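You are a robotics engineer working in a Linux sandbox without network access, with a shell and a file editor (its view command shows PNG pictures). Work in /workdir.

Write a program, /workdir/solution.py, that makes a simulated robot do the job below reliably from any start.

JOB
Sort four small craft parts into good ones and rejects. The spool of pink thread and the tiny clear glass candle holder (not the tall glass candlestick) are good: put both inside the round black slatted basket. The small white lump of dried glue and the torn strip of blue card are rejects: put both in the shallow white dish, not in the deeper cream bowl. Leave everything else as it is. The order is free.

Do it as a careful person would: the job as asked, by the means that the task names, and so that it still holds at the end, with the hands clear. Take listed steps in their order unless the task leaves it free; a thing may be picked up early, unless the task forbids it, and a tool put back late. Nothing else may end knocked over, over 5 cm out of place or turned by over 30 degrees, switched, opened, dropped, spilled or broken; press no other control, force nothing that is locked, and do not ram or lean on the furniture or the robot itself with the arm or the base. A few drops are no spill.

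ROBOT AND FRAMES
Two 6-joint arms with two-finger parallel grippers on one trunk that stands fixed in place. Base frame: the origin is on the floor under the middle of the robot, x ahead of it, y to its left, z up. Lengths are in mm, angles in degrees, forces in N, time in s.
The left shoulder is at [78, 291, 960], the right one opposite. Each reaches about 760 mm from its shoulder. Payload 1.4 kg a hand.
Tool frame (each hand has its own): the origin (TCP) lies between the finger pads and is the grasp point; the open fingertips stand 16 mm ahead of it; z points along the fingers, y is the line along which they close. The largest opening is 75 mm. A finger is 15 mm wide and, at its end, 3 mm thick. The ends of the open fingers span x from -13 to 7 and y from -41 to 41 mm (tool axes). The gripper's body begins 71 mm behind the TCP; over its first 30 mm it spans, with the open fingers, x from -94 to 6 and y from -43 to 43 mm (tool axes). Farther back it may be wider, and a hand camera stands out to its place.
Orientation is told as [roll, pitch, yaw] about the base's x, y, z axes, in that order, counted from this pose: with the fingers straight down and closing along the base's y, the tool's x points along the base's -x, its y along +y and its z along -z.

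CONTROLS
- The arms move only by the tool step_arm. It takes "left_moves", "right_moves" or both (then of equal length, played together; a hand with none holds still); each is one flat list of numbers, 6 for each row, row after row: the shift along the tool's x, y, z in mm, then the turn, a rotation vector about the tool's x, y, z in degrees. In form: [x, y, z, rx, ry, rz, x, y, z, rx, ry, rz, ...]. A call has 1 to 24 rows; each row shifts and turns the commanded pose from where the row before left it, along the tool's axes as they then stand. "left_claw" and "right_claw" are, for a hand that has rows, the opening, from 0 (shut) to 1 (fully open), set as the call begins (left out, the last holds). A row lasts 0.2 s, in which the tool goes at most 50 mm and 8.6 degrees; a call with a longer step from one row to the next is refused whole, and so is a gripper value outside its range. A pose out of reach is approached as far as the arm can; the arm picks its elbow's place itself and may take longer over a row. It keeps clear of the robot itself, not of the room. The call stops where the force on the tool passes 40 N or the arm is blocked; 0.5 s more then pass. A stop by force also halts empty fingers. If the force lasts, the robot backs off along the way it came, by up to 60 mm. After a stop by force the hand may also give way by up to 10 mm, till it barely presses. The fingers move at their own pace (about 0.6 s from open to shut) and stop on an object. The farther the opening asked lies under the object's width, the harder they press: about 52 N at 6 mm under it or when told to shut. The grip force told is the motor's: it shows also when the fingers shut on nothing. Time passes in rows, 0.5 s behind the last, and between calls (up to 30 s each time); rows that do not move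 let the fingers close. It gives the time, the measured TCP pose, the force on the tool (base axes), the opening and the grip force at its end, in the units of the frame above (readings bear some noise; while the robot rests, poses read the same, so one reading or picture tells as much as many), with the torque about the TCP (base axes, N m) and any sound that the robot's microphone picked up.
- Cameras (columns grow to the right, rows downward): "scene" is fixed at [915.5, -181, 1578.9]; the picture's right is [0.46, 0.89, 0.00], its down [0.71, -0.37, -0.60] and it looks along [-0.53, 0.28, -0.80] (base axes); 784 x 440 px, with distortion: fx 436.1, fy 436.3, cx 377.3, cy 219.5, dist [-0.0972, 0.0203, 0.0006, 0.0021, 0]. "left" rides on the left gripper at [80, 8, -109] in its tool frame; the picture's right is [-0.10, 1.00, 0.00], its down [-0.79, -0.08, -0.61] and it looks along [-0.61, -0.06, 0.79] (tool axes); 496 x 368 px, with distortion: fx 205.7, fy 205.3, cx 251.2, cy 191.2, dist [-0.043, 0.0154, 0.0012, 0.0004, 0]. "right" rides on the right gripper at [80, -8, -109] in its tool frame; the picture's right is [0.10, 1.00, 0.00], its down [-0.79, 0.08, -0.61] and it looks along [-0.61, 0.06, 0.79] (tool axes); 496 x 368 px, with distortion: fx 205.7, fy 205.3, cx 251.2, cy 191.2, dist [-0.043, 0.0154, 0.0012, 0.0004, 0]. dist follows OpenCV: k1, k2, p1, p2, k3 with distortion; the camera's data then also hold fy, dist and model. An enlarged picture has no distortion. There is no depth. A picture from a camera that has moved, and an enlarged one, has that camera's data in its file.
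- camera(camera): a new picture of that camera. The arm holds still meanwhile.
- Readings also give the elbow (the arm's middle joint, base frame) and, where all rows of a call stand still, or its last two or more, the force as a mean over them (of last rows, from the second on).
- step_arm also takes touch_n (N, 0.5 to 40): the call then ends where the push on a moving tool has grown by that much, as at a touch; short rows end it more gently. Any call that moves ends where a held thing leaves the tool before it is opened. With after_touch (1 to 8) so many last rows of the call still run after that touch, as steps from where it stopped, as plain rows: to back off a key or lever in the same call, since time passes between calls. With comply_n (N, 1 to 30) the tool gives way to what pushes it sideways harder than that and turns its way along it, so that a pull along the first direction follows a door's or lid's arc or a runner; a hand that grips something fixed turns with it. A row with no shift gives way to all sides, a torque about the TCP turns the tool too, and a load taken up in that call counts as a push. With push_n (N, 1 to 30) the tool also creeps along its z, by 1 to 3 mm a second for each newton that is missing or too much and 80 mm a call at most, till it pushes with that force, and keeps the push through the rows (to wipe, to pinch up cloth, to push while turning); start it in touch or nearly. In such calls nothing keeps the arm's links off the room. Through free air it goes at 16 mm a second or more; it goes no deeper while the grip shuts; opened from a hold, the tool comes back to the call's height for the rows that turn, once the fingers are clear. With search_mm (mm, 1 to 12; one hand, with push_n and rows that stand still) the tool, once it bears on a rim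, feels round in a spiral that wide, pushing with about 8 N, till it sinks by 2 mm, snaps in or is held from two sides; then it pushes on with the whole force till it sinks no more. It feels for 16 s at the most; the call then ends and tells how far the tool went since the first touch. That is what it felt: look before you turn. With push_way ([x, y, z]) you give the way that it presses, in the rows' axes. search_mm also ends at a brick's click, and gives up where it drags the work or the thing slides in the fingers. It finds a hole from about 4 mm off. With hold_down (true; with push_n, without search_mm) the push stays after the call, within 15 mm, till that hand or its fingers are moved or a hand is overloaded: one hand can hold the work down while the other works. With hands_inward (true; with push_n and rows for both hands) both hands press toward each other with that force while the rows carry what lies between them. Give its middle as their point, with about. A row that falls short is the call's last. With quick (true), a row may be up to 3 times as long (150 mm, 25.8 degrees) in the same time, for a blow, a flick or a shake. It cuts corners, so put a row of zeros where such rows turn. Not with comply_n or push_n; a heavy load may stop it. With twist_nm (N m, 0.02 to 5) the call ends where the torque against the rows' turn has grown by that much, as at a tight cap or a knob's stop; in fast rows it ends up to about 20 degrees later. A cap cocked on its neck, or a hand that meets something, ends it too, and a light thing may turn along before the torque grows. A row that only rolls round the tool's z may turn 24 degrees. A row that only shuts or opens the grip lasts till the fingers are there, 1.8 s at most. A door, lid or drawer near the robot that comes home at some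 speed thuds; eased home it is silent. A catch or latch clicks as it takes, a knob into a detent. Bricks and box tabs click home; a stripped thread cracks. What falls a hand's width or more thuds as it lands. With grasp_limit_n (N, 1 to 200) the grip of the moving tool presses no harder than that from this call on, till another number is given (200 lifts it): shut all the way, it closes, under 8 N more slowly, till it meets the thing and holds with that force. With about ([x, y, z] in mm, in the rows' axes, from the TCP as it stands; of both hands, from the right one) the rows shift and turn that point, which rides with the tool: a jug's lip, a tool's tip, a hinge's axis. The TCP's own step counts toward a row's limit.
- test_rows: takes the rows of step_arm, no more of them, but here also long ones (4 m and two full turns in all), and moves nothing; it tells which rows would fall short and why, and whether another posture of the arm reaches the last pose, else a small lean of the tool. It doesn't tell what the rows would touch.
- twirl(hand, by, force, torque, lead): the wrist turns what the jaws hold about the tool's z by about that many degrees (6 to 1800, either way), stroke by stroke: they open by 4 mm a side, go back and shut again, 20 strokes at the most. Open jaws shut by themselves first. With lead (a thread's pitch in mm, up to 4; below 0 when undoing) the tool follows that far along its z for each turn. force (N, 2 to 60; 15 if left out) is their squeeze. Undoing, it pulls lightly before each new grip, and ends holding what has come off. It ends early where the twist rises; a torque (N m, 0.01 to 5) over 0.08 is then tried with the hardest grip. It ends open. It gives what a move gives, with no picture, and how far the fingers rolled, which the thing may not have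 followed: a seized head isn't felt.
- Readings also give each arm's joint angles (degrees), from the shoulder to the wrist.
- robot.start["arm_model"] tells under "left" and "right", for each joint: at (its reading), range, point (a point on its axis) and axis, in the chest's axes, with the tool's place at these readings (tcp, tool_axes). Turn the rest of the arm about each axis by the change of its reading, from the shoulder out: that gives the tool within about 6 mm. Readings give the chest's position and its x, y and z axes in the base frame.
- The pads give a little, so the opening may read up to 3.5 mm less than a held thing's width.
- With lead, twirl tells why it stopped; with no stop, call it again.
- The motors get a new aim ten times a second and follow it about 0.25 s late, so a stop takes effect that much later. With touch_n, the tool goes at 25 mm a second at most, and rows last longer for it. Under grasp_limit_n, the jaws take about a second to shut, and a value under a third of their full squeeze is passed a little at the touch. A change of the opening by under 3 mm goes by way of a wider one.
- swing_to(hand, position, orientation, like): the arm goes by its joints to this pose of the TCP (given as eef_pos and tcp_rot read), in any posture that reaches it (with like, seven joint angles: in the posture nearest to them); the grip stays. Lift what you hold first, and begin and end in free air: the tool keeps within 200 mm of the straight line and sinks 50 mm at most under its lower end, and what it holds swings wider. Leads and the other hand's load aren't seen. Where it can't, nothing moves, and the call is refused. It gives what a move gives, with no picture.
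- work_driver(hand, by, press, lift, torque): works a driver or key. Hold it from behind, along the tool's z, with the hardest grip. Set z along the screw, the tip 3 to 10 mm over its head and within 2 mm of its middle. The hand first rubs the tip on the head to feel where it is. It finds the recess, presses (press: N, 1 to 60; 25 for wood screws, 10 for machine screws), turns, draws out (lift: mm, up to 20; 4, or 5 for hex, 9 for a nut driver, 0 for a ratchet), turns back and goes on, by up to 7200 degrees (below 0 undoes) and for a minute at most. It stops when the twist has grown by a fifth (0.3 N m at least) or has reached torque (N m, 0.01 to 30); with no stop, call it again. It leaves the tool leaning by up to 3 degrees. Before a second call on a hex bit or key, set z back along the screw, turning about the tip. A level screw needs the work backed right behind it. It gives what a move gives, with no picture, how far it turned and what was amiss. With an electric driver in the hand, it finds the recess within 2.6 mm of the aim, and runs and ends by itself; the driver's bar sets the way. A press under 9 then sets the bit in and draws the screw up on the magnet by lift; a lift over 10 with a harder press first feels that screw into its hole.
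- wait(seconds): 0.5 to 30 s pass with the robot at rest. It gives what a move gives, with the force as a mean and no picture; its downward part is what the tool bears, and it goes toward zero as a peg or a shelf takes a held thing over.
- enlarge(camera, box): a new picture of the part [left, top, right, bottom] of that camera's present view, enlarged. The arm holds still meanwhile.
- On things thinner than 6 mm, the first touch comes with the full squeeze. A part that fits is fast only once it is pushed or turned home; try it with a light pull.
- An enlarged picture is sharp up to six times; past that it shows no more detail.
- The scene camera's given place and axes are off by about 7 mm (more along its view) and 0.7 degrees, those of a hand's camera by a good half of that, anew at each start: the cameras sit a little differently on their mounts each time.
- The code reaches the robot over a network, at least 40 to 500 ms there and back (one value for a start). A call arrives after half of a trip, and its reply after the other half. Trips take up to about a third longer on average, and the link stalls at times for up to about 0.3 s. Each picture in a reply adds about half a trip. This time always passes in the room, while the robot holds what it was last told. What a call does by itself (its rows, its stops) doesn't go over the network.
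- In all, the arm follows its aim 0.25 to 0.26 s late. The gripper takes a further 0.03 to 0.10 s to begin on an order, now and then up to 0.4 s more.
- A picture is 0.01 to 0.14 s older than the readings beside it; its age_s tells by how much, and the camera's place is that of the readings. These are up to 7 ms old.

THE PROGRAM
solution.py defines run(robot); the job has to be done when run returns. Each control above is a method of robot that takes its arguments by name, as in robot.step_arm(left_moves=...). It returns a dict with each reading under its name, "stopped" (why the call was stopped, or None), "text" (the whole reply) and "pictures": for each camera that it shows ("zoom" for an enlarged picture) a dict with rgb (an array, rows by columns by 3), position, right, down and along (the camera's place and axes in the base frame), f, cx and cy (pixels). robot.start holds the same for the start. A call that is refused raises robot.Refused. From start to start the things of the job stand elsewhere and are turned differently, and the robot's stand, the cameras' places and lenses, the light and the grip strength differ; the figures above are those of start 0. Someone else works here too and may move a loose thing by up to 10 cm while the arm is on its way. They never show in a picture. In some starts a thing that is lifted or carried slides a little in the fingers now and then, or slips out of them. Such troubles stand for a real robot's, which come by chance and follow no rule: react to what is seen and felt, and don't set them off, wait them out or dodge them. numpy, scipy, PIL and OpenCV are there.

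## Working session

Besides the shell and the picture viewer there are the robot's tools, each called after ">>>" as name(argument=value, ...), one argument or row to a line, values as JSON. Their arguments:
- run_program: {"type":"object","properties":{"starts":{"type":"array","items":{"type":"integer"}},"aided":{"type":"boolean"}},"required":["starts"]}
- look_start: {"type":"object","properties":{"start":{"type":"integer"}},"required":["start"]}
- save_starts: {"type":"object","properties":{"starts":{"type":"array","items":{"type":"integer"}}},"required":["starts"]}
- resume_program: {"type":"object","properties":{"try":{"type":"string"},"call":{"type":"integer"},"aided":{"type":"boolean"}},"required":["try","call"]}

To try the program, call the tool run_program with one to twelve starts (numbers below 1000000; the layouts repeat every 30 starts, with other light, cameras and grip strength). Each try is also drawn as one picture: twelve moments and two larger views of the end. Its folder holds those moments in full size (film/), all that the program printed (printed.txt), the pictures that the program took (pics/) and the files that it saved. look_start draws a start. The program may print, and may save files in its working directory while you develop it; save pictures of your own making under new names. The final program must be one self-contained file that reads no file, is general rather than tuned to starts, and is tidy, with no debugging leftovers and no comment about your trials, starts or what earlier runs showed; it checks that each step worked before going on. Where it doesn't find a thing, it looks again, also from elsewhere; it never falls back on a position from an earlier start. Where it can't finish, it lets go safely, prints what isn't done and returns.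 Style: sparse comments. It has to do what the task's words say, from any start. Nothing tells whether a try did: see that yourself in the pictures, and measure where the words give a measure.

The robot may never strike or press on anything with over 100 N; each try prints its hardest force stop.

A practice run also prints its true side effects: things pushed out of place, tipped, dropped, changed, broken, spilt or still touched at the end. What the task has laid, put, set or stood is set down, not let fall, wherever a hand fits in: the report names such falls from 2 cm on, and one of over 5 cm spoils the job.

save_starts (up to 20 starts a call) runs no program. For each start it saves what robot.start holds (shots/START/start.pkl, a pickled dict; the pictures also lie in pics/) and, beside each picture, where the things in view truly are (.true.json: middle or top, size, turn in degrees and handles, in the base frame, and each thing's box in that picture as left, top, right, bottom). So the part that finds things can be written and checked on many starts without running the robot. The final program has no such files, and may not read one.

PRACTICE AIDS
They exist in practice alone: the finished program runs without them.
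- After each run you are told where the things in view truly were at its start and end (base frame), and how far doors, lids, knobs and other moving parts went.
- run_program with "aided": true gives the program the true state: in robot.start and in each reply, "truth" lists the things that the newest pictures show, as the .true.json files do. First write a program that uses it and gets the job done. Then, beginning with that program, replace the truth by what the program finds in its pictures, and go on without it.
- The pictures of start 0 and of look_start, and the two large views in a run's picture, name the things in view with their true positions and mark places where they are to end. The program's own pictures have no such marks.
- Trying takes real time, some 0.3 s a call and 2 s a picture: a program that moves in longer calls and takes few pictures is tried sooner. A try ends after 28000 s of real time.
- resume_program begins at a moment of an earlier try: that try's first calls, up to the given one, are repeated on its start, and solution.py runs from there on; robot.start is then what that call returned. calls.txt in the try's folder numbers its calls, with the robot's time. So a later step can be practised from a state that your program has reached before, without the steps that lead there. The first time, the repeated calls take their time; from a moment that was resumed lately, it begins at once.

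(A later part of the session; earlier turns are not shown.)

View /workdir/v/e.png

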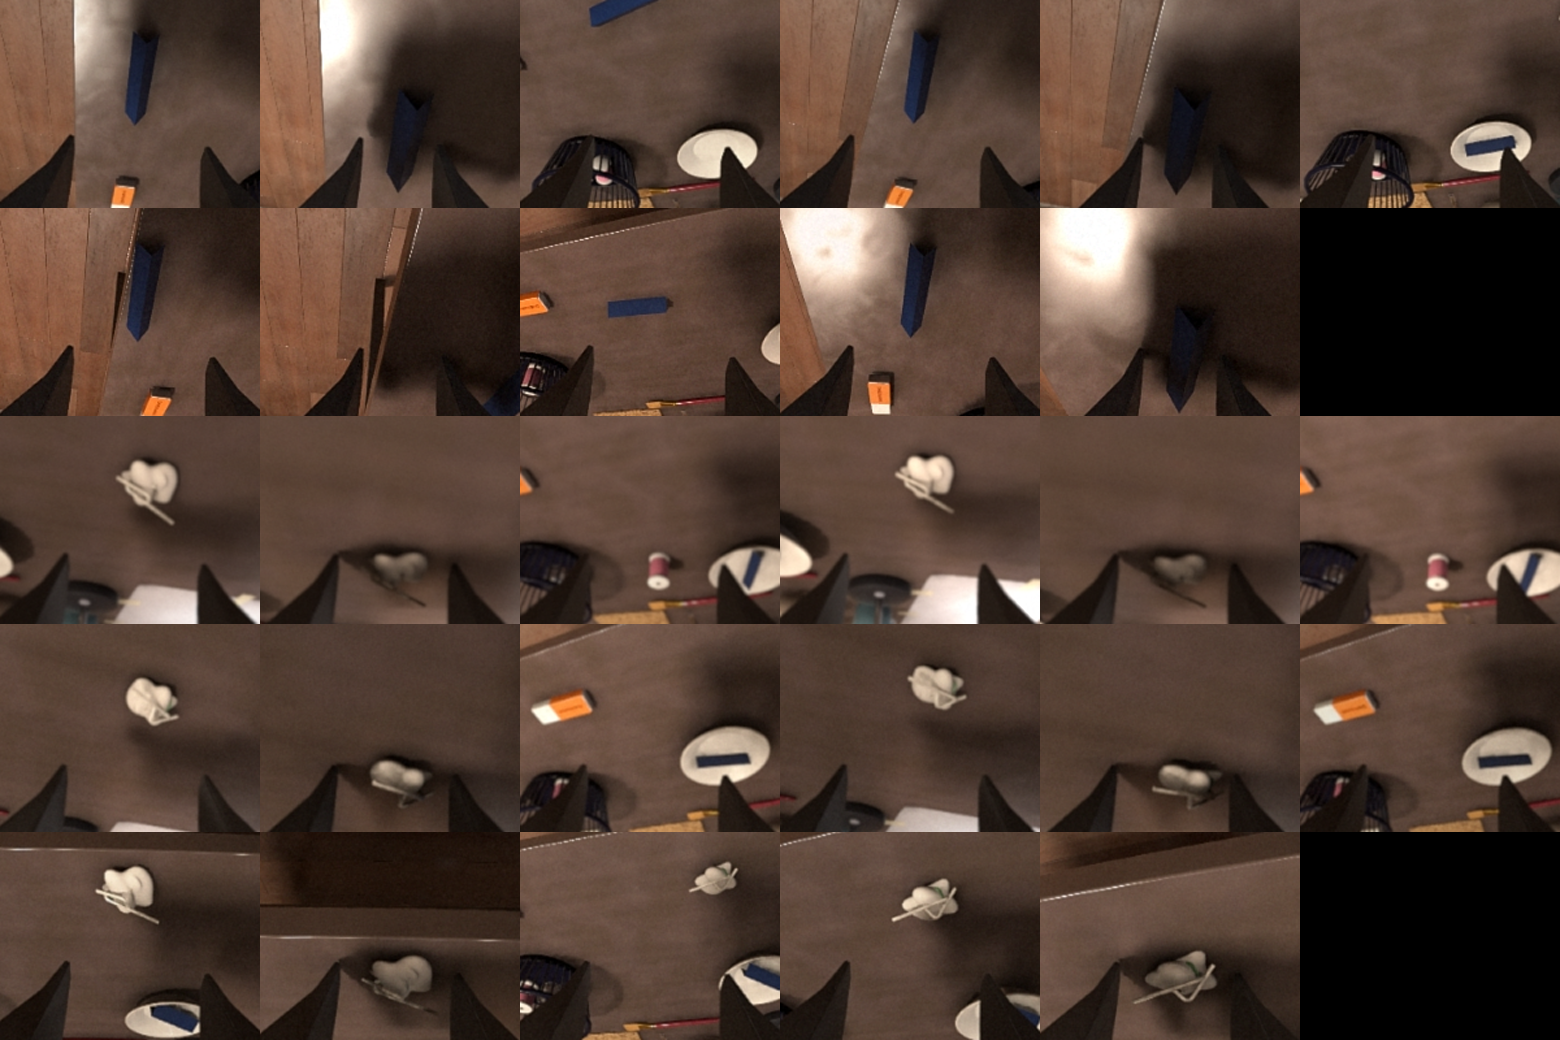

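```bash
cd /workdir && cat build.py && cat src/a_geometry.py src/b_arm.py
```

```text
import sys,glob
files=sorted(glob.glob('/workdir/src/*.py'))
if 'final' in sys.argv: files=[f for f in files if 'z_dev' not in f]
s=''.join(open(f).read() for f in files)
if 'blind' in sys.argv: s=s.replace('USE_TRUTH = True','USE_TRUTH = False')
open('/workdir/solution.py','w').write(s);compile(s,'s','exec');print(len(s.splitlines()),'lines')
"""Sorts four craft parts: spool and candle holder into the basket, glue lump and card into the dish."""
import copy

import cv2
import numpy as np
from scipy.optimize import least_squares
from scipy.spatial.transform import Rotation

TABLE = 750.0
UP = np.array([0.0, 0.0, 1.0])
DOWN = np.diag([-1.0, 1.0, -1.0])

GOALS = {"glass": "basket", "spool": "basket", "card": "dish", "glue": "dish"}
OPENING = {"spool": 54, "glass": 56, "card": 42, "glue": 64}
SQUEEZE = {"spool": 18, "glass": 18, "card": 5, "glue": 14}
WIDTH = {"spool": (21, 46), "glass": (22, 36), "card": (3, 26), "glue": (12, 50)}

# Grip height on the part and its place ahead of the TCP, each for a near and a far goal.
GRIP_AT = {"spool": ((32, 40), (2, 4)), "glass": ((23, 28), (2, 7)), "card": ((5, 5), (11, 11)), "glue": ((5, 5), (10, 10))}

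# Container walls as (radius, height) of foot and rim, and their half thickness.
WALLS = {"basket": ((59.5, 4.0), (77.0, 72.7), 3.3), "dish": ((32.0, 5.0), (54.0, 23.0), 1.0)}

UPPER_ARM, FOREARM, WRIST, HAND, HAND_OFFSET, SHOULDER_OFFSET = 264.0, 252.2, 73.8, 166.7, 44.0, 20.0
ELBOW_ZERO = 13.8
FULL_GAP = 75.0


def turn(degrees):
    return Rotation.from_rotvec(degrees, degrees=True).as_matrix()


def rotvec(matrix):
    return Rotation.from_matrix(matrix).as_rotvec(degrees=True)


def attitude(heading, tilt, lean=0.0):
    """Tool axes with the fingers tilted from straight down toward the heading, and leant to its left."""
    angles = np.stack(np.broadcast_arrays(heading, lean, -np.asarray(tilt)), -1)
    return Rotation.from_euler("ZXY", angles, degrees=True).as_matrix() @ DOWN


def level(degrees):
    a = np.radians(degrees)
    return np.stack([np.cos(a), np.sin(a), 0 * a], -1)


def bearing(v):
    return np.degrees(np.arctan2(v[..., 1], v[..., 0]))


def wrap(angle, period=360):
    return (angle + period / 2) % period - period / 2


def norm(v):
    return np.linalg.norm(v, axis=-1)


def grid(*axes):
    return [a.ravel().astype(float) for a in np.meshgrid(*axes, indexing="ij")]


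def carried(p, R, points):
    return p[..., None, :] + points @ np.swapaxes(R, -1, -2)


def revolve(profile, n=24):
    return np.vstack([r * level(np.arange(n) * 360 / n) + z * UP for r, z in profile])


SHAPES = {
    "spool": revolve([(14, 0), (14, 43)]),
    "lying spool": revolve([(14, -21.5), (14, 21.5)])[:, [2, 0, 1]] + 14 * UP,
    "glass": revolve([(13.5, 0), (16, 28)]),
    "glue": revolve([(12, 0), (17, 6), (10, 16)], 16),
    "card": np.array([(x, y, z) for x in np.linspace(-34.5, 34.5, 7) for y, z in ((-9, 0), (9, 0), (0, 17.5))]),
    "dish": revolve([(32, 0), (54.8, 22.7), (54.1, 24)], 72),
    "basket": revolve([(59.2, 0), (60.4, 12.5), (76.8, 68.2), (77.3, 70.2), (76.3, 72.4), (74.3, 73.2)], 72),
}


class Thing:
    def __init__(self, kind, xy, yaw=0.0, lying=False, floor=0.0, score=1.0):
        self.kind, self.yaw, self.lying, self.score = kind, yaw, lying, score
        self.at = np.array([xy[0], xy[1], TABLE + floor])
        self.shape = SHAPES["lying spool" if lying else kind]

    def points(self):
        return carried(self.at, turn(self.yaw * UP), self.shape)

    def holds(self, other):
        return norm((other.at - self.at)[:2]) < WALLS[self.kind][1][0] - 6

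    def surface(self, points):
        """Height of a container's inside under the points."""
        (r0, z0), (r1, z1), _ = WALLS[self.kind]
        return TABLE + np.interp(norm((points - self.at)[..., :2]), [r0, r1], [z0, z1])

    def distance(self, points):
        d = points - self.at
        if self.kind in WALLS:
            (r0, z0), (r1, z1), thickness = WALLS[self.kind]
            r, z = np.hypot(d[..., 0], d[..., 1]) - r0, d[..., 2] - z0
            t = np.clip((r * (r1 - r0) + z * (z1 - z0)) / ((r1 - r0) ** 2 + (z1 - z0) ** 2), 0, 1)
            wall = np.hypot(r - t * (r1 - r0), z - t * (z1 - z0))
            beneath = (z < z1 - z0) & (z * (r1 - r0) < r * (z1 - z0)) & (r > 0)
            return np.where(beneath, np.maximum(r - (r1 - r0), -wall), wall) - thickness
        length, radius, height = self.shape.max(0)
        along = np.maximum(np.abs(d @ level(self.yaw)) - (length - radius), 0)
        beside, over = np.hypot(along, d @ level(self.yaw + 90)) - radius, d[..., 2] - height
        return np.where(np.minimum(beside, over) > 0, np.hypot(beside, over), np.maximum(beside, over))


def finger_points(gap, side):
    points = []
    for s in np.arange(0, 73, 4.8):
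        back = max(-5 - 1.15 * s, -94)
        for x in np.linspace(7, back, 2 + int(s // 25)):
            for y in (0, np.interp(s, [0, 26, 56, 72], [3, 7.5, 20, 26])):
                points.append((x, side * (gap / 2 + y), 16 - s))
    return np.array(points)


def body_points(gap):
    return np.column_stack(grid([-94, -45, 7], np.linspace(-1, 1, 7) * max(43, gap / 2 + 26), [-56, -72, -90]))


def hand_points(gap):
    camera = np.column_stack(grid([73, 85, 97], [-18, 2], [-129, -117, -104]))
    stalk = np.column_stack(grid(np.arange(-10, 75, 12), [-8], [-114]))
    wrist = revolve([(32, -120), (36, -170)], 8) - [HAND_OFFSET, 0, 0]
    return np.vstack([finger_points(gap, -1), finger_points(gap, 1), body_points(gap), camera, stalk, wrist])


def clearance(points, obstacles):
    gaps = [thing.distance(points).min(-1) for thing in obstacles]
    return np.min(gaps + [np.full(points.shape[:-2], 1e3)], axis=0)


class Arm:
    """One arm. Poses are given in the frame of the map; `shift` and `twist` lead there from the readings."""

    def __init__(self, robot, side):
        self.robot, self.side, self.state = robot, side, robot.start
        foot = robot.start["arm_model"][side]["point"][0]
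        self.base = np.array(robot.start["chest position"]) + [foot[0], foot[1], 0]
        self.shift, self.twist = np.zeros(3), np.zeros(3)
        self.aim = self.reading()

    def reading(self):
        R = Rotation.from_euler("xyz", self.state[self.side + "_tcp_rot"], degrees=True).as_matrix()
        return np.array(self.state[self.side + "_eef_pos"], float), R @ DOWN

    def pose(self):
        p, R = self.reading()
        return p + self.shift, turn(self.twist) @ R

    @property
    def gap(self):
        return self.state[self.side + "_finger_gap"]

    def as_read(self, p, R):
        return p - self.shift, turn(-self.twist) @ R

    def joints(self, p, R):
        """Swing, shoulder, elbow bend, wrist tilt, yaw and roll for a pose as read, and the arm's stretch."""
        x, y, z = R[..., 0], R[..., 1], R[..., 2]
        w = p - HAND_OFFSET * x - HAND * z - self.base
        swing = bearing(w)
        out, left = level(swing), level(swing + 90)
        tilt = np.arctan2((z * out).sum(-1), -z[..., 2])
        yaw = np.arcsin(np.clip((z * left).sum(-1), -1, 1))
        back = -np.cos(tilt)[..., None] * out - np.sin(tilt)[..., None] * UP
        roll = np.arctan2((y * back).sum(-1), (x * back).sum(-1))
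        r = norm(w[..., :2]) - SHOULDER_OFFSET - WRIST * np.sin(tilt)
        h = w[..., 2] + WRIST * np.cos(tilt)
        stretch = np.hypot(r, h)
        bend = np.arccos(np.clip((stretch ** 2 - UPPER_ARM ** 2 - FOREARM ** 2) / (2 * UPPER_ARM * FOREARM), -1, 1))
        shoulder = np.arctan2(r, h) - np.arctan2(FOREARM * np.sin(bend), UPPER_ARM + FOREARM * np.cos(bend))
        return np.stack([swing, *np.degrees([shoulder, bend, tilt, yaw, roll])], -1), stretch

    def forward(self, q):
        swing, shoulder, bend, tilt, yaw, roll = q
        a, b, c = np.radians([shoulder, shoulder + bend, 180 - tilt])
        r = SHOULDER_OFFSET + UPPER_ARM * np.sin(a) + FOREARM * np.sin(b) + WRIST * np.sin(c)
        h = UPPER_ARM * np.cos(a) + FOREARM * np.cos(b) + WRIST * np.cos(c)
        R = Rotation.from_euler("ZYX", [swing, -tilt, yaw], degrees=True).as_matrix() @ turn(roll * UP) @ DOWN
        return self.base + r * level(swing) + h * UP + R @ [HAND_OFFSET, 0, HAND], R

    def reaches(self, p, R, slack=3.0):
        q, stretch = self.joints(*self.as_read(p, R))
        pitch = 180 - ELBOW_ZERO - q[..., 1] - q[..., 2] - q[..., 3]
        return ((stretch < 515.5 - slack) & (q[..., 2] < 150) & (np.abs(pitch) < 87 - slack)
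                & (np.abs(q[..., 4]) < 80) & (np.abs(q[..., 5]) < 117 - slack))

    def above(self, p, R, height):
        """The pose so much higher, tilted outward as far as the reach demands."""
        p = p + height * UP
        axis = level(bearing(p - self.base) - 90)
        for extra in np.arange(0, 40, 1.5):
            if self.reaches(p, turn(extra * axis) @ R):
                return p, turn(extra * axis) @ R
        while not self.reaches(p, R) and norm((p - self.base)[:2]) > 300:
            p = p - 5 * level(bearing(p - self.base))
        return p, R

    @staticmethod
    def line(start, end, pace):
        (p0, R0), (p1, R1) = start, end
        w = rotvec(R1 @ R0.T)
        n = int(max(norm(p1 - p0) / pace, norm(w) / 6)) + 1
        return [(p0 + (p1 - p0) * t, turn(w * t) @ R0) for t in np.arange(1, n + 1) / n]

    def arc(self, start, end, pace):
        q0, q1 = (self.joints(*self.as_read(*pose))[0] for pose in (start, end))
        n = int(1.3 * len(self.line(start, end, pace))) + 1
        poses = [self.forward(q0 + (q1 - q0) * t) for t in np.arange(1, n + 1) / n]
        return [(p + self.shift, turn(self.twist) @ R) for p, R in poses]

    def step(self, poses, **options):
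        """One call through the poses as read; false where it ended early."""
        rows = []
        for (p0, R0), (p1, R1) in zip([self.aim] + poses, poses):
            rows += [*(R0.T @ (p1 - p0)), *rotvec(R0.T @ R1)]
        self.state = self.robot.step_arm(**{self.side + "_moves": [float(v) for v in rows]}, **options)
        ended = bool(self.state["stopped"]) or "out of reach" in self.state["text"]
        self.aim = self.reading() if ended or norm(poses[-1][0] - self.reading()[0]) > 35 else poses[-1]
        return not ended

    def play(self, path, **options):
        poses = [self.aim]
        for pose in path:
            poses += self.line(poses[-1], self.as_read(*pose), 45)
        return all(self.step(poses[i:i + 24], **options) for i in range(1, len(poses), 24))

    def commanded(self):
        return self.aim[0] + self.shift, turn(self.twist) @ self.aim[1]

    def move(self, p, R, pace=20, **options):
        return self.play(self.line(self.commanded(), (p, R), pace), **options)

    def steer(self, p, R, pace=8):
        """Moves to the pose, allowing for the way the soft joints trail their command at present."""
        now, aim = self.pose(), self.commanded()
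        lag, twist = aim[0] - now[0], rotvec(aim[1] @ now[1].T)
        target = p + lag * min(1, 18 / (norm(lag) + 1e-6)), turn(twist * min(1, 2 / (norm(twist) + 1e-6))) @ R
        for _ in range(20):
            if not self.reaches(*target, slack=0):
                target = target[0] - level(bearing(p - self.base)), target[1]
        return self.move(*target, pace=pace)

    def descend(self, p, R, heights):
        """Comes down to the pose in stages, so that the joints' friction never turns round."""
        for height in heights:
            if not self.steer(*self.above(p, R, height)):
                return False
        miss = self.pose()[0] - p
        return self.steer(p, R) if norm(miss[:2]) > 2 or miss[2] > 2 else True

    def grip(self, gap, rows=1, **options):
        self.step([self.aim] * rows, **{self.side + "_claw": float(np.clip(gap / FULL_GAP, 0, 1))}, **options)

    def park(self):
        q = self.joints(*self.reading())[0]
        outward = np.sign(self.base[1])
        tucked = [(self.base + 195 * level(a) + 35 * UP, attitude(a, 5)) for a in (q[0], 25 * outward)]
        self.play(self.arc(self.pose(), tucked[0], 35) + self.arc(*tucked, 35))
```

```bash
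cd /workdir && cat src/c_view.py src/d_find.py src/e_plan.py
```

```text
def sample(image, uv):
    count = uv.size // 2
    rows = np.zeros((count // 1024 + 1, 1024, 2), np.float32)
    rows.reshape(-1, 2)[:count] = uv.reshape(-1, 2)
    values = cv2.remap(image, rows, None, cv2.INTER_LINEAR, borderMode=cv2.BORDER_CONSTANT)
    return values.reshape((-1,) + image.shape[2:])[:count].reshape(uv.shape[:-1] + image.shape[2:])


def blur(image, sigma):
    return cv2.GaussianBlur(image, (0, 0), sigma)


def disc(radius):
    size = 2 * int(round(radius)) + 1
    return cv2.getStructuringElement(cv2.MORPH_ELLIPSE, (size, size))


class View:
    """A picture with its camera."""

    def __init__(self, picture):
        self.rgb = np.asarray(picture["rgb"])
        self.position = np.array(picture["position"], float)
        self.axes = np.array([picture["right"], picture["down"], picture["along"]], float)
        self.f = np.array([picture["f"], picture.get("fy", picture["f"])])
        self.centre = np.array([picture["cx"], picture["cy"]])
        self.dist = picture.get("dist", np.zeros(5))
        self.size = np.array(self.rgb.shape[1::-1])
        self.clear = np.zeros(self.rgb.shape[:2], np.float32)
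        self.clear[4:-4, 4:-4] = 1

    def moved(self, pivot, twist, shift):
        view, Q = copy.copy(self), turn(twist)
        view.position, view.axes = pivot + shift + Q @ (self.position - pivot), self.axes @ Q.T
        return view

    def depth(self, points):
        return (points - self.position) @ self.axes[2]

    def project(self, points):
        d = (points - self.position) @ self.axes.T
        x, y = (np.clip(d[..., i] / np.maximum(d[..., 2], 1e-3), -4, 4) for i in (0, 1))
        k1, k2, p1, p2, _ = self.dist
        r2 = x * x + y * y
        k = 1 + r2 * (k1 + r2 * k2)
        u = x * k + 2 * p1 * x * y + p2 * (r2 + 2 * x * x)
        v = y * k + 2 * p2 * x * y + p1 * (r2 + 2 * y * y)
        return np.stack([u, v], -1) * self.f + self.centre

    def hide(self, points, margin):
        hull = cv2.convexHull(self.project(points).round().astype(np.int32))
        cv2.fillConvexPoly(self.clear, hull, 0)
        cv2.polylines(self.clear, [hull], True, 0, int(2 * margin * self.f[0] / self.depth(points).mean()) + 1)

    def outline(self, points, spacing):
        """Evenly spaced points on a convex thing's outline, with the outward normals in the picture."""
        points = points[self.depth(points) > 15]
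        if len(points) < 10:
            return np.zeros((0, 3)), np.zeros((0, 2))
        uv = self.project(points)
        ring = cv2.convexHull(uv.astype(np.float32), returnPoints=False)[:, 0]
        ring = np.append(ring, ring[0])
        run = np.concatenate([[0], np.cumsum(norm(np.diff(points[ring], axis=0)))])
        at = np.arange(0, run[-1], spacing)
        here, ahead = (np.column_stack([np.interp(s, run, c) for c in points[ring].T]) for s in (at, at + 0.5))
        tangent = self.project(ahead) - self.project(here)
        normals = tangent[:, ::-1] * [1, -1] / (norm(tangent)[:, None] + 1e-9)
        return here, normals * np.sign(np.median(((self.project(here) - uv.mean(0)) * normals).sum(1)))

    def relief(self, kind, distance):
        """A picture in which that container is higher than its surroundings."""
        red = np.log(blur(self.rgb[..., 0].astype(np.float32), 0.7) + 12)
        if kind == "dish":
            return red
        return cv2.morphologyEx(-red, cv2.MORPH_CLOSE, disc(min(5 * self.f[0] / distance, 16)))


def edge_points(relief, clear, uv, normals, reach, least):
    """The steepest outward fall near each point, and whether there is one."""
    offsets = np.arange(-reach, reach + 0.01, 0.25)
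    line = uv[:, None] + offsets[:, None] * normals[:, None]
    fall = sample(relief, line - normals[:, None]) - sample(relief, line + normals[:, None])
    fall *= sample(clear, line) > 0.99
    best = (fall * (1 - 0.4 * (offsets / reach) ** 2)).argmax(1)
    rows = np.arange(len(uv))
    return line[rows, best], (fall[rows, best] > least) & (best > 0) & (best < len(offsets) - 1)


def jacobian(function, x):
    base = function(x)
    return np.stack([(function(x + 0.05 * e) - base) / 0.05 for e in np.eye(len(x))], -1)


def align(outlines, place, spread, clear, least=0.12):
    """Finds the parameters with which `place(x, i, points)` lays outline i on the edges of its relief.

    Each outline is (function of x giving points and normals, relief). Gives x and each outline's match.
    """
    rng = np.random.default_rng(0)
    x = np.zeros(len(spread))
    for scale, width in ((1.2, 3.0), (0.6, 2.5), (0.35, 1.5), (0.2, 1.0)):
        trials = rng.normal(size=(2500, len(x))) * spread * scale * rng.uniform(0.3, 1, (2500, 1))
        trials[0] = 0
        score = -0.15 * (((x + trials) / spread) ** 2).sum(1)
        for i, (curve, relief) in enumerate(outlines):
            points, normals = curve(x)
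            if len(points):
                uv = place(x, i, points) + np.einsum("nij,tj->tni", jacobian(lambda y: place(y, i, points), x), trials)
                soft, step = blur(relief, width), 1.3 * width * normals
                fall = np.clip(sample(soft, uv - step) - sample(soft, uv + step), -least, 3 * least) - least
                score += (fall * (sample(clear, uv) > 0.99)).sum(1) / (3 * least)
        x = x + trials[score.argmax()]
    match = np.zeros(len(outlines))
    for reach in (5, 4, 3, 2.5, 2.5):
        found = []
        for i, (curve, relief) in enumerate(outlines):
            points, normals = curve(x)
            seen = sample(clear, place(x, i, points)) > 0.99 if len(points) else np.zeros(0, bool)
            match[i] = 0
            if seen.sum() >= 12:
                points, normals = points[seen], normals[seen]
                uv = place(x, i, points)
                edges, good = edge_points(relief, clear, uv, normals, reach, least)
                match[i] = (good & (norm(edges - uv) < 1.6)).mean()
                if good.mean() > 0.4:
                    found.append((i, points[good], normals[good], edges[good]))
        if not found:
            break

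        def misfit(y):
            gaps = np.concatenate([((place(y, i, P) - edges) * n).sum(1) for i, P, n, edges in found])
            return np.concatenate([np.sign(gaps) * np.sqrt(np.log1p((gaps / (0.3 * reach)) ** 2)), y / spread])

        x = least_squares(misfit, x, max_nfev=15).x
    return x, match


def fit_mount(view, p, R):
    """How far the hand camera sits from its stated place, from the outline of the open fingers."""
    outer = np.array([(7, 40.3, 15), (7, 42.5, 3), (7, 44.7, -10), (7, 57.2, -40)])
    inner = np.array([(-7.5, 38, 15), (-18, 38, 3), (-26, 38, -10)])
    relief = -np.log(blur(view.rgb[..., 0].astype(np.float32), 0.6) + 12)

    def place(x, _, points):
        return view.project(carried(p, R, points - x))

    def finger(side):
        points, normals = [[7.2, 39 * side, 16]], [[0, -1]]
        for edge, outward in ((outer, side), (inner, -side)):
            edge = edge * [1, side, 1]
            for a, b in zip(edge, edge[1:]):
                du, dv = np.diff(place(0, 0, np.array([a, b])), axis=0)[0]
                points += [a + (b - a) * t for t in np.arange(0.06, 1, 0.125)]
                normals += [np.array([dv, -du]) / np.hypot(du, dv) * np.sign(dv) * outward] * 8
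        return lambda x: (np.array(points), np.array(normals))

    x, match = align([(finger(side), relief) for side in (-1, 1)], place, np.full(3, 4.0), view.clear, 0.07)
    return x, match.min()


def fit_containers(view, pivot, containers, spread):
    """The camera's twist and shift that lay the containers on their pictures; their own shifts and matches."""
    def camera(x):
        return view.moved(pivot, x[:3], x[3:6])

    def slide(x, i):
        return np.append(x[6 + 2 * i:8 + 2 * i], 0)

    def place(x, i, points):
        return camera(x).project(points + slide(x, i))

    def curve(i):
        def outline(x):
            points, normals = camera(x).outline(containers[i].points() + slide(x, i), 5)
            return points - slide(x, i), normals
        return outline

    outlines = [(curve(i), view.relief(c.kind, norm(c.at - view.position))) for i, c in enumerate(containers)]
    x, match = align(outlines, place, np.asarray(spread, float), view.clear)
    return x[:3], x[3:6], [slide(x, i) for i in range(len(containers))], match


def peaks(spots, score, count, apart):
    """The best spots that lie at least so far apart."""
    chosen = []
    score = score.copy()
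    while len(chosen) < count and len(score) and score.max() > 0:
        chosen.append(score.argmax())
        score[norm(spots - spots[chosen[-1]]) < apart] = 0
    return chosen


def find_container(view, kind, spots):
    """The container among these spots of the table whose outline and colour fit best, or None."""
    radius, height = WALLS[kind][1]
    ring = level(np.arange(0, 360, 7.5))
    spots = spots[view.depth(spots) > 40]
    if not len(spots):
        return None
    relief = blur(view.relief(kind, np.median(norm(spots - view.position))), 1.0)
    inner, outer = (view.project(spots[:, None] + r * ring + height * UP) for r in (radius - 5, radius + 6))
    fall = np.clip(sample(relief, inner) - sample(relief, outer), -0.2, 0.3)
    score = (fall * (sample(view.clear, inner) * sample(view.clear, outer) > 0.99)).mean(1)
    found = []
    for i in peaks(spots, score - 0.07, 4, 40):
        thing = Thing(kind, spots[i])
        _, _, slides, match = fit_containers(view, thing.at, [thing], [0.01] * 6 + [5, 5])
        thing.at += slides[0]
        thing.score = match[0] + 2 * score[i]
        if match[0] < 0.7:
            continue
        if kind == "dish":
            inside = view.project(thing.at + revolve([(45, 15), (25, 5)]))
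            red, _, blue = np.median(sample(view.rgb, inside)[sample(view.clear, inside) > 0], axis=0) + 10.0
            thing.score += np.log(blue / 200) + 2 * min(np.log(blue / red), -0.15)
        if thing.score > 0.3:
            found.append(thing)
    return max(found, key=lambda thing: thing.score, default=None)


def cheapest(cost, penalty):
    """The candidate with the least sum of both; the dear penalty is worked out only as far as needed."""
    best, least = None, np.inf
    order = np.argsort(cost)
    for start in range(0, len(order), 200):
        batch = order[start:start + 200]
        if cost[batch[0]] >= least:
            break
        total = cost[batch] + penalty(batch)
        if total.min() < least:
            best, least = batch[total.argmin()], total.min()
    return best, least


def crowding(p, R, gap, obstacles, wanted):
    """Penalty for a hand that comes down to these poses with less room than wanted."""
    points = carried(p, R, hand_points(gap))
    room = np.min([clearance(points + lift * UP, obstacles) for lift in (0, 25)], axis=0)
    room = np.minimum(room, points[:, hand_points(gap)[:, 2] < -50, 2].min(1) - TABLE - 16)
    return np.where(room < 0.3 * wanted, np.inf, 25 * np.maximum(1 - room / wanted, 0) ** 2)


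def plan_grasp(arm, part, obstacles, goal):
    """Pose and opening with which to take the part, leaning as far as the reach to its goal calls for."""
    outward = bearing(part.at - arm.base)
    far = np.clip((norm((goal.at - arm.base)[:2]) - 590) / 90, 0, 1)
    narrow = OPENING[part.kind] - np.array([0, 10])
    if part.kind == "card" or part.lying:
        skew, flip, tilt, lean, gap = grid(np.arange(-30, 31, 10), [0, 180], np.arange(0, 46, 5), np.arange(-30, 31, 5), narrow)
        heading = part.yaw + flip + skew
        cost = 0.5 * np.abs(skew) + 0.6 * np.abs(lean) + 0.15 * np.abs(tilt - 15)
    else:
        swing, tilt, lean, gap = grid(np.arange(-100, 101, 10), np.arange(0, 51, 5), np.arange(-20, 21, 10), narrow)
        heading = outward + swing
        cost = 0.6 * np.abs(lean) + 0.25 * np.abs(tilt - 22 - (23 if goal.kind == "basket" else 8) * far)
    cost += 0.04 * np.abs(wrap(heading - outward)) + 0.4 * (narrow[0] - gap)
    R = attitude(heading, tilt, lean)
    change = norm(rotvec(R @ arm.pose()[1].T))
    cost += np.minimum(0.3 * change, 3)
    height, ahead = (np.interp(far, [0, 1], v) for v in GRIP_AT["glue" if part.lying else part.kind])
    p = part.at + height * UP - ahead * R[..., 2]
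    lowest = p[:, 2] + 16 * R[:, 2, 2] + np.minimum(7 * R[:, 2, 0], -5 * R[:, 2, 0]) - (gap / 2 + 3) * np.abs(R[:, 2, 1])
    p[:, 2] += np.maximum(part.at[2] + 1 - lowest, 0)
    cost[~arm.reaches(p, R, slack=5)] = np.inf

    def penalty(i):
        wide, slim = (crowding(p[i], R[i], g, obstacles, 11) for g in narrow)
        return np.where(gap[i] == narrow[0], wide, slim)

    best, _ = cheapest(cost, penalty)
    return None if best is None else (p[best], R[best], gap[best])


def plan_release(arm, held, upright, gap, goal, obstacles):
    """The pose that sets the held points down in the container as low and as upright as the reach allows."""
    outward = bearing(goal.at - arm.base)
    facing = bearing(upright[:, 1]) - 90
    rng = np.random.default_rng(0)
    middle, spread = np.array([-10, 0, 0, 5, 10.0]), np.array([22, 22, 45, 14, 16.0])
    sorted_parts = [thing for thing in obstacles if thing is not goal and goal.holds(thing)]
    others = [thing for thing in obstacles if thing not in sorted_parts]
    fingers = np.vstack([finger_points(gap, -1), finger_points(gap, 1)])
    aside = 0 if sorted_parts else 12
    resting = goal.surface(goal.at) + (held @ upright[2]).mean() - (held @ upright[2]).min()
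    plan = None
    for scale in (1.0, 0.4, 0.15):
        x = middle + scale * spread * rng.normal(size=(6000, 5))
        x[0], x[:, 4] = middle, np.maximum(x[:, 4], 0)
        out, left, swing, tilt, lift = x.T
        R = turn(tilt[:, None] * level(outward - 90)) @ turn((outward + swing - facing)[:, None] * UP) @ upright
        spot = goal.at + out[:, None] * level(outward) + left[:, None] * level(outward + 90)
        p = spot - (R @ held.mean(0))
        points = carried(p, R, held)
        rise = (goal.surface(points) - points[..., 2]).max(1) + lift
        p, points = p + rise[:, None] * UP, points + rise[:, None, None] * UP
        fall = points[..., 2].mean(1) - resting
        sideways = np.abs(((spot - goal.at) * R[..., 1]).sum(1))
        cost = fall + 2 * np.maximum(fall - 35, 0) + 0.25 * np.abs(tilt) + 0.02 * np.abs(swing)
        cost += 0.8 * np.maximum(aside - sideways, 0) + 0.05 * np.hypot(out, left)
        rim = WALLS[goal.kind][1][0] - norm((points - goal.at)[..., :2]).max(1)
        cost += 0.2 * np.maximum(14 - rim, 0) ** 2
        cost[~arm.reaches(p, R, slack=2) | (rim < 7)] = np.inf

        def penalty(i):
            inside = np.concatenate([points[i], carried(p[i], R[i], fingers)], axis=1)
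            beside = np.clip(6 - clearance(inside, sorted_parts), 0, 12)
            return crowding(p[i], R[i], gap, others, 9 if goal.kind == "basket" else 4) + 0.2 * beside ** 2

        best, least = cheapest(cost, penalty)
        if best is not None:
            middle, plan = x[best], (p[best], R[best], fall[best], least)
    return plan


def route(arm, goal, body, obstacles, pace):
    """A path to the pose that keeps the given points of the hand over everything on the way."""
    path = [arm.commanded()] + arm.arc(arm.commanded(), goal, pace)
    points = carried(np.array([p for p, _ in path]), np.array([R for _, R in path]), body)
    lifts = np.maximum(TABLE + 60 - points[..., 2].min(1), 0)
    for _ in range(15):
        lifts += 8 * (clearance(points + lifts[:, None, None] * UP, obstacles) < 28)
    steps = np.arange(len(path))
    lifts = (lifts - 0.5 * pace * np.maximum(np.abs(steps[:, None] - steps) - 1, 0)).max(1)
    return [arm.above(p, R, lift) for (p, R), lift in zip(path, lifts)] + [goal]
```

```bash
cd /workdir && cat src/f_job.py src/z_dev.py && cat brief.py && ls runs | tail -30
```

```text
class Job:
    def __init__(self, robot):
        self.robot, self.arm = robot, Arm(robot, "right")
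        self.things, self.sorted = {}, set()
        self.mounts, self.registered = [], False
        self.load = None
        x, y = grid(np.arange(150, 950, 4), np.arange(-500, 450, 4))
        self.spots = np.column_stack([x, y, TABLE + 0 * x])

    def within(self, centre, radius):
        return self.spots[norm((self.spots - centre)[:, :2]) < radius]

    def obstacles(self, but=None):
        return [thing for thing in self.things.values() if thing is not but]

    def travel(self, p, R):
        body = hand_points(self.arm.gap) if self.load is None else np.vstack([hand_points(self.arm.gap), self.load])
        pace = 35 if self.load is None else 20
        return self.arm.play(route(self.arm, (p, R), body, self.obstacles(), pace))

    def survey(self):
        whole = View(self.robot.camera(camera="scene")["pictures"]["scene"])
        for kind, reach in (("dish", 750), ("basket", 850)):
            found = find_container(whole, kind, self.within(self.arm.base, reach))
            if found:
                self.things[kind] = found
        area = self.arm.base * [1, 1, 0] + TABLE * UP + np.vstack([r * level(np.arange(5, 70, 5)) for r in (330, 720)])
        low, high = (np.clip(f(whole.project(area), axis=0), 0, whole.size) for f in (np.min, np.max))
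        tile = whole.size / 3.2
        counts = np.ceil((high - low - 25) / (tile - 25)).astype(int)
        for left, top in zip(*grid(*(np.linspace(a, b, n) for a, b, n in zip(low, high - tile, counts)))):
            box = [int(v) for v in (left, top, left + tile[0], top + tile[1])]
            self.spot(View(self.robot.enlarge(camera="scene", box=box)["pictures"]["zoom"]))

    def look(self):
        """A picture of the hand camera, placed on the map by the containers; this also places the arm."""
        arm = self.arm
        p, R = arm.reading()
        view = View(self.robot.camera(camera="right")["pictures"]["right"])
        if arm.gap > FULL_GAP - 1:
            mount, match = fit_mount(view, p, R)
            if match > 0.7:
                self.mounts.append(mount)
        if self.mounts:
            view.position += R @ np.median(self.mounts, axis=0)
        for points in (finger_points(arm.gap, -1), finger_points(arm.gap, 1), body_points(arm.gap)):
            view.hide(carried(p, R, points), 2)
        if self.load is not None:
            view.hide(carried(p, R, self.load), 6)
        view = view.moved(p, arm.twist, arm.shift)
        containers = [self.things[kind] for kind in WALLS]
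        spread = [1.8] * 3 + [3.5] * 3 + [1.5] * 4 if self.registered else [3] * 3 + [14, 14, 6] + [4] * 4
        pivot = arm.pose()[0]
        twist, shift, slides, self.match = fit_containers(view, pivot, containers, spread)
        if self.match.max() > 0.7:
            arm.twist, arm.shift = rotvec(turn(twist) @ turn(arm.twist)), arm.shift + shift
            view = view.moved(pivot, twist, shift)
            for container, slide in zip(containers, slides):
                container.at += slide
            self.registered |= self.match.min() > 0.7
        return view

    def vantage(self, target, height=150, swing=0):
        heading = bearing(target - self.arm.base) + swing
        p = np.append(target[:2], TABLE) - 0.6 * height * level(heading)
        return self.arm.above(p, attitude(heading, 20), height)

    def pick(self, kind):
        arm, goal = self.arm, self.things[GOALS[kind]]
        looked = None
        for _ in range(5):
            part = self.things.get(kind)
            plan = part and plan_grasp(arm, part, self.obstacles(part), goal)
            if not plan:
                return False
            p, R, gap = plan
            if looked and norm(looked[0] - p) < 20 and norm(rotvec(looked[1] @ R.T)) < 13:
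                break
            self.travel(*arm.above(p, R, 70))
            self.spot(self.look(), kind)
            looked = p, R
        else:
            return False
        arm.grip(gap)
        arm.descend(p, R, (40, 20, -2 if kind in ("card", "glue") else 0))
        note("down", self, p, R)
        self.spot(self.look_only(), None)
        arm.grip(0, 6, grasp_limit_n=SQUEEZE[kind])
        note("shut", self, p, R)
        p, R = arm.pose()
        self.upright = R
        self.load = (self.things.pop(kind).points() - p) @ R
        arm.move(*arm.above(p, R, 50), pace=8)
        note("lifted", self, p + 45 * UP, R)
        if not WIDTH[kind][0] < arm.gap < WIDTH[kind][1]:
            self.load = None
            arm.grip(FULL_GAP, 3)
            return False
        return True

    def look_only(self):
        shift, twist = self.arm.shift, self.arm.twist
        view = self.look()
        self.arm.shift, self.arm.twist = shift, twist
        return view

    def place(self, kind):
        arm, goal = self.arm, self.things[GOALS[kind]]
        gap = arm.gap + 10
        looked = None
        for _ in range(4):
            plan = plan_release(arm, self.load, self.upright, gap, goal, self.obstacles())
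            p, R, fall, _ = plan
            if looked and norm(looked[0] - p) < 20 and norm(rotvec(looked[1] @ R.T)) < 15:
                break
            lift = TABLE + WALLS[goal.kind][1][1] + 40 - carried(p, R, self.load)[:, 2].min()
            self.travel(*arm.above(p, R, lift))
            note("carried", self, p + lift * UP, R)
            if arm.gap < WIDTH[kind][0]:
                self.load = None
                arm.grip(FULL_GAP, 3)
                return False
            self.spot(self.look(), None)
            looked = p, R
        print("fall", round(fall))
        arm.descend(p + 1.5 * UP, R, (lift - 15, 25, 12, 0) if lift > 50 else (lift - 15, 12, 0))
        note("set", self, p, R)
        self.spot(self.look_only(), None)
        arm.grip(gap, 3)
        note("open", self, p, R)
        p1, R1 = arm.pose()
        self.things[kind] = Thing(kind, carried(p1, R1, self.load).mean(0), bearing(R1[:, 1]) - 90, floor=4)
        self.load = None
        self.sorted.add(kind)
        arm.move(*arm.above(p, R, lift + 20), pace=10)
        arm.grip(FULL_GAP, 3)
        note("left", self, p + (lift + 20) * UP, R)
        self.spot(self.look(), None)
        return True

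    def work(self):
        Arm(self.robot, "left").park()
        self.arm.park()
        self.survey()
        middle = np.mean([self.things[kind].at for kind in WALLS], axis=0)
        self.travel(*self.vantage(middle - 60 * level(bearing(middle - self.arm.base)), 170))
        self.spot(self.look())
        for kind in GOALS:
            for _ in range(3):
                if kind not in self.things:
                    self.travel(*self.vantage(middle - 100 * level(bearing(middle - self.arm.base)), 170))
                    self.spot(self.look())
                if self.pick(kind) and self.place(kind):
                    break
        self.arm.park()
        self.survey()


def run(robot):
    Job(robot).work()


import pickle, traceback
np.set_printoptions(precision=1, suppress=True, linewidth=220, legacy='1.25')
NAMES = dict(spool='thread spool', glass='small glass candle holder', glue='dried glue wad', card='torn card scrap', dish='trinket dish', basket='round slatted basket')
TRUTH, VIEWS = {}, []
USE_TRUTH = True


class Spy:
    def __init__(s, robot):
        s.r, s.start, s.Refused, s.n = robot, robot.start, robot.Refused, 0
        s.take(robot.start)

    def take(s, reply):
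        for t in reply.get('truth', []):
            old = TRUTH.get(t['name'])
            if old and 'centre' in t and norm(np.array(t['centre']) - old['centre']) > 3 and t['name'] != NAMES.get(getattr(JOB[0], 'kind', None) if JOB else None):
                print('  MOVED', t['name'], old['centre'], t['centre'], 'call', s.n)
            TRUTH[t['name']] = t
        if reply.get('stopped'):
            print('  STOP call', s.n, reply['stopped'])
        return reply

    def __getattr__(s, name):
        def call(**kw):
            s.n += 1
            return s.take(getattr(s.r, name)(**kw))
        return call


JOB = []
_print = print


def print(*a):
    _print(*a, file=_LOG, flush=True)


def offset(job):
    if not TRUTH: return np.zeros(3)
    d = [(job.things[k].at - TRUTH[NAMES[k]]['centre']) * [1, 1, 0] for k in WALLS if k in job.things and NAMES[k] in TRUTH]
    return min(d, key=norm) if norm(d[0] - d[-1]) > 12 else np.mean(d, 0)


def note(tag, job, p, R):
    a = job.arm; q, Q = a.pose(); st = a.state
    t = TRUTH.get(NAMES[job.kind])
    tips = carried(q, Q, np.vstack([finger_points(a.gap, 1), finger_points(a.gap, -1)]))[:, 2].min() - TABLE
    print('  %-8s #%d miss' % (tag, job.robot.n), q - p, 'cmd', a.commanded()[0] - q, 'tips %.1f' % tips, 'F', np.array(st['right_wrist_force']), 'gap', a.gap, st['right_grip_force'],
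          *(('obj(tool)', (t['centre'] + offset(job) - q) @ Q, 'z', t['centre'][2], 'tilt', t['tilt']) if t else ()))


_spot = getattr(Job, 'spot', None)


def spot(self, view, *args, **kw):
    VIEWS.append(dict(view=dict(view.__dict__), truth=copy.deepcopy(TRUTH), offset=offset(self), args=args, kind=getattr(self, 'kind', None), held=self.load is not None, sorted=set(self.sorted),
                      things={k: (t.at.copy(), t.yaw, t.lying, t.score) for k, t in self.things.items()}, call=self.robot.n, pose=self.arm.pose(), gap=self.arm.gap))
    if not USE_TRUTH:
        return _spot(self, view, *args, **kw)
    for k in GOALS:
        t = TRUTH.get(NAMES[k])
        if t and k not in self.sorted and not (self.load is not None and k == self.kind):
            self.things[k] = Thing(k, t['centre'] + offset(self), t['yaw'] if k == 'card' else 0)


Job.spot = spot
_look, _pick = Job.look, Job.pick


def look(self, *a, **k):
    v = _look(self, *a, **k)
    print('  look #%d match' % self.robot.n, (self.match * 100).round(), 'twist', self.arm.twist, 'shift', self.arm.shift - offset(self), 'mounts', len(self.mounts))
    return v


def pick(self, kind):
    self.kind = kind
    print('PICK', kind, self.arm.state['time'])
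    return _pick(self, kind)


Job.look, Job.pick = look, pick


def run(robot):
    global _LOG
    _LOG = open('dev.txt', 'w')
    job = Job(Spy(robot)); JOB.append(job)
    try:
        job.work()
    except Exception:
        traceback.print_exc(file=__import__('sys').stdout); print(traceback.format_exc())
    pickle.dump(VIEWS, open('views.pkl', 'wb'))
    print('end')
import sys,re
for r in sys.argv[1:]:
    out=[]
    for l in open(f'/workdir/runs/{r}/dev.txt'):
        if l.startswith('PICK'): out.append(l.split()[1].upper())
        elif 'MOVED' in l:
            n=[float(x) for x in re.findall(r'-?\d+\.\d+',l)];w=l.split('[')[0].split()
            out.append('mv:%s(%d,%d,%d)#%s'%(w[-1] if w[-1]!='holder' else 'glass',n[3]-n[0],n[4]-n[1],n[5]-n[2],l.split()[-1]))
        elif 'STOP' in l: out.append('STOP#'+l.split()[2]+('left' if 'left the' in l else l[20:90]))
        elif l.startswith('fall'): out.append('f'+l.split()[1])
        elif l.startswith(('!','Traceback')): out.append(l.strip()[:110])
    print(r[4:],' '.join(out))
003_start0
004_start0
005_start4
006_start4
007_start1
007_start3
007_start6
008_start0
008_start4
009_start0
009_start4
010_start19
011_start2
011_start22
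011_start5
011_start9
012_start10
012_start15
012_start16
012_start24
012_start27
012_start29
012_start3
012_start8
```

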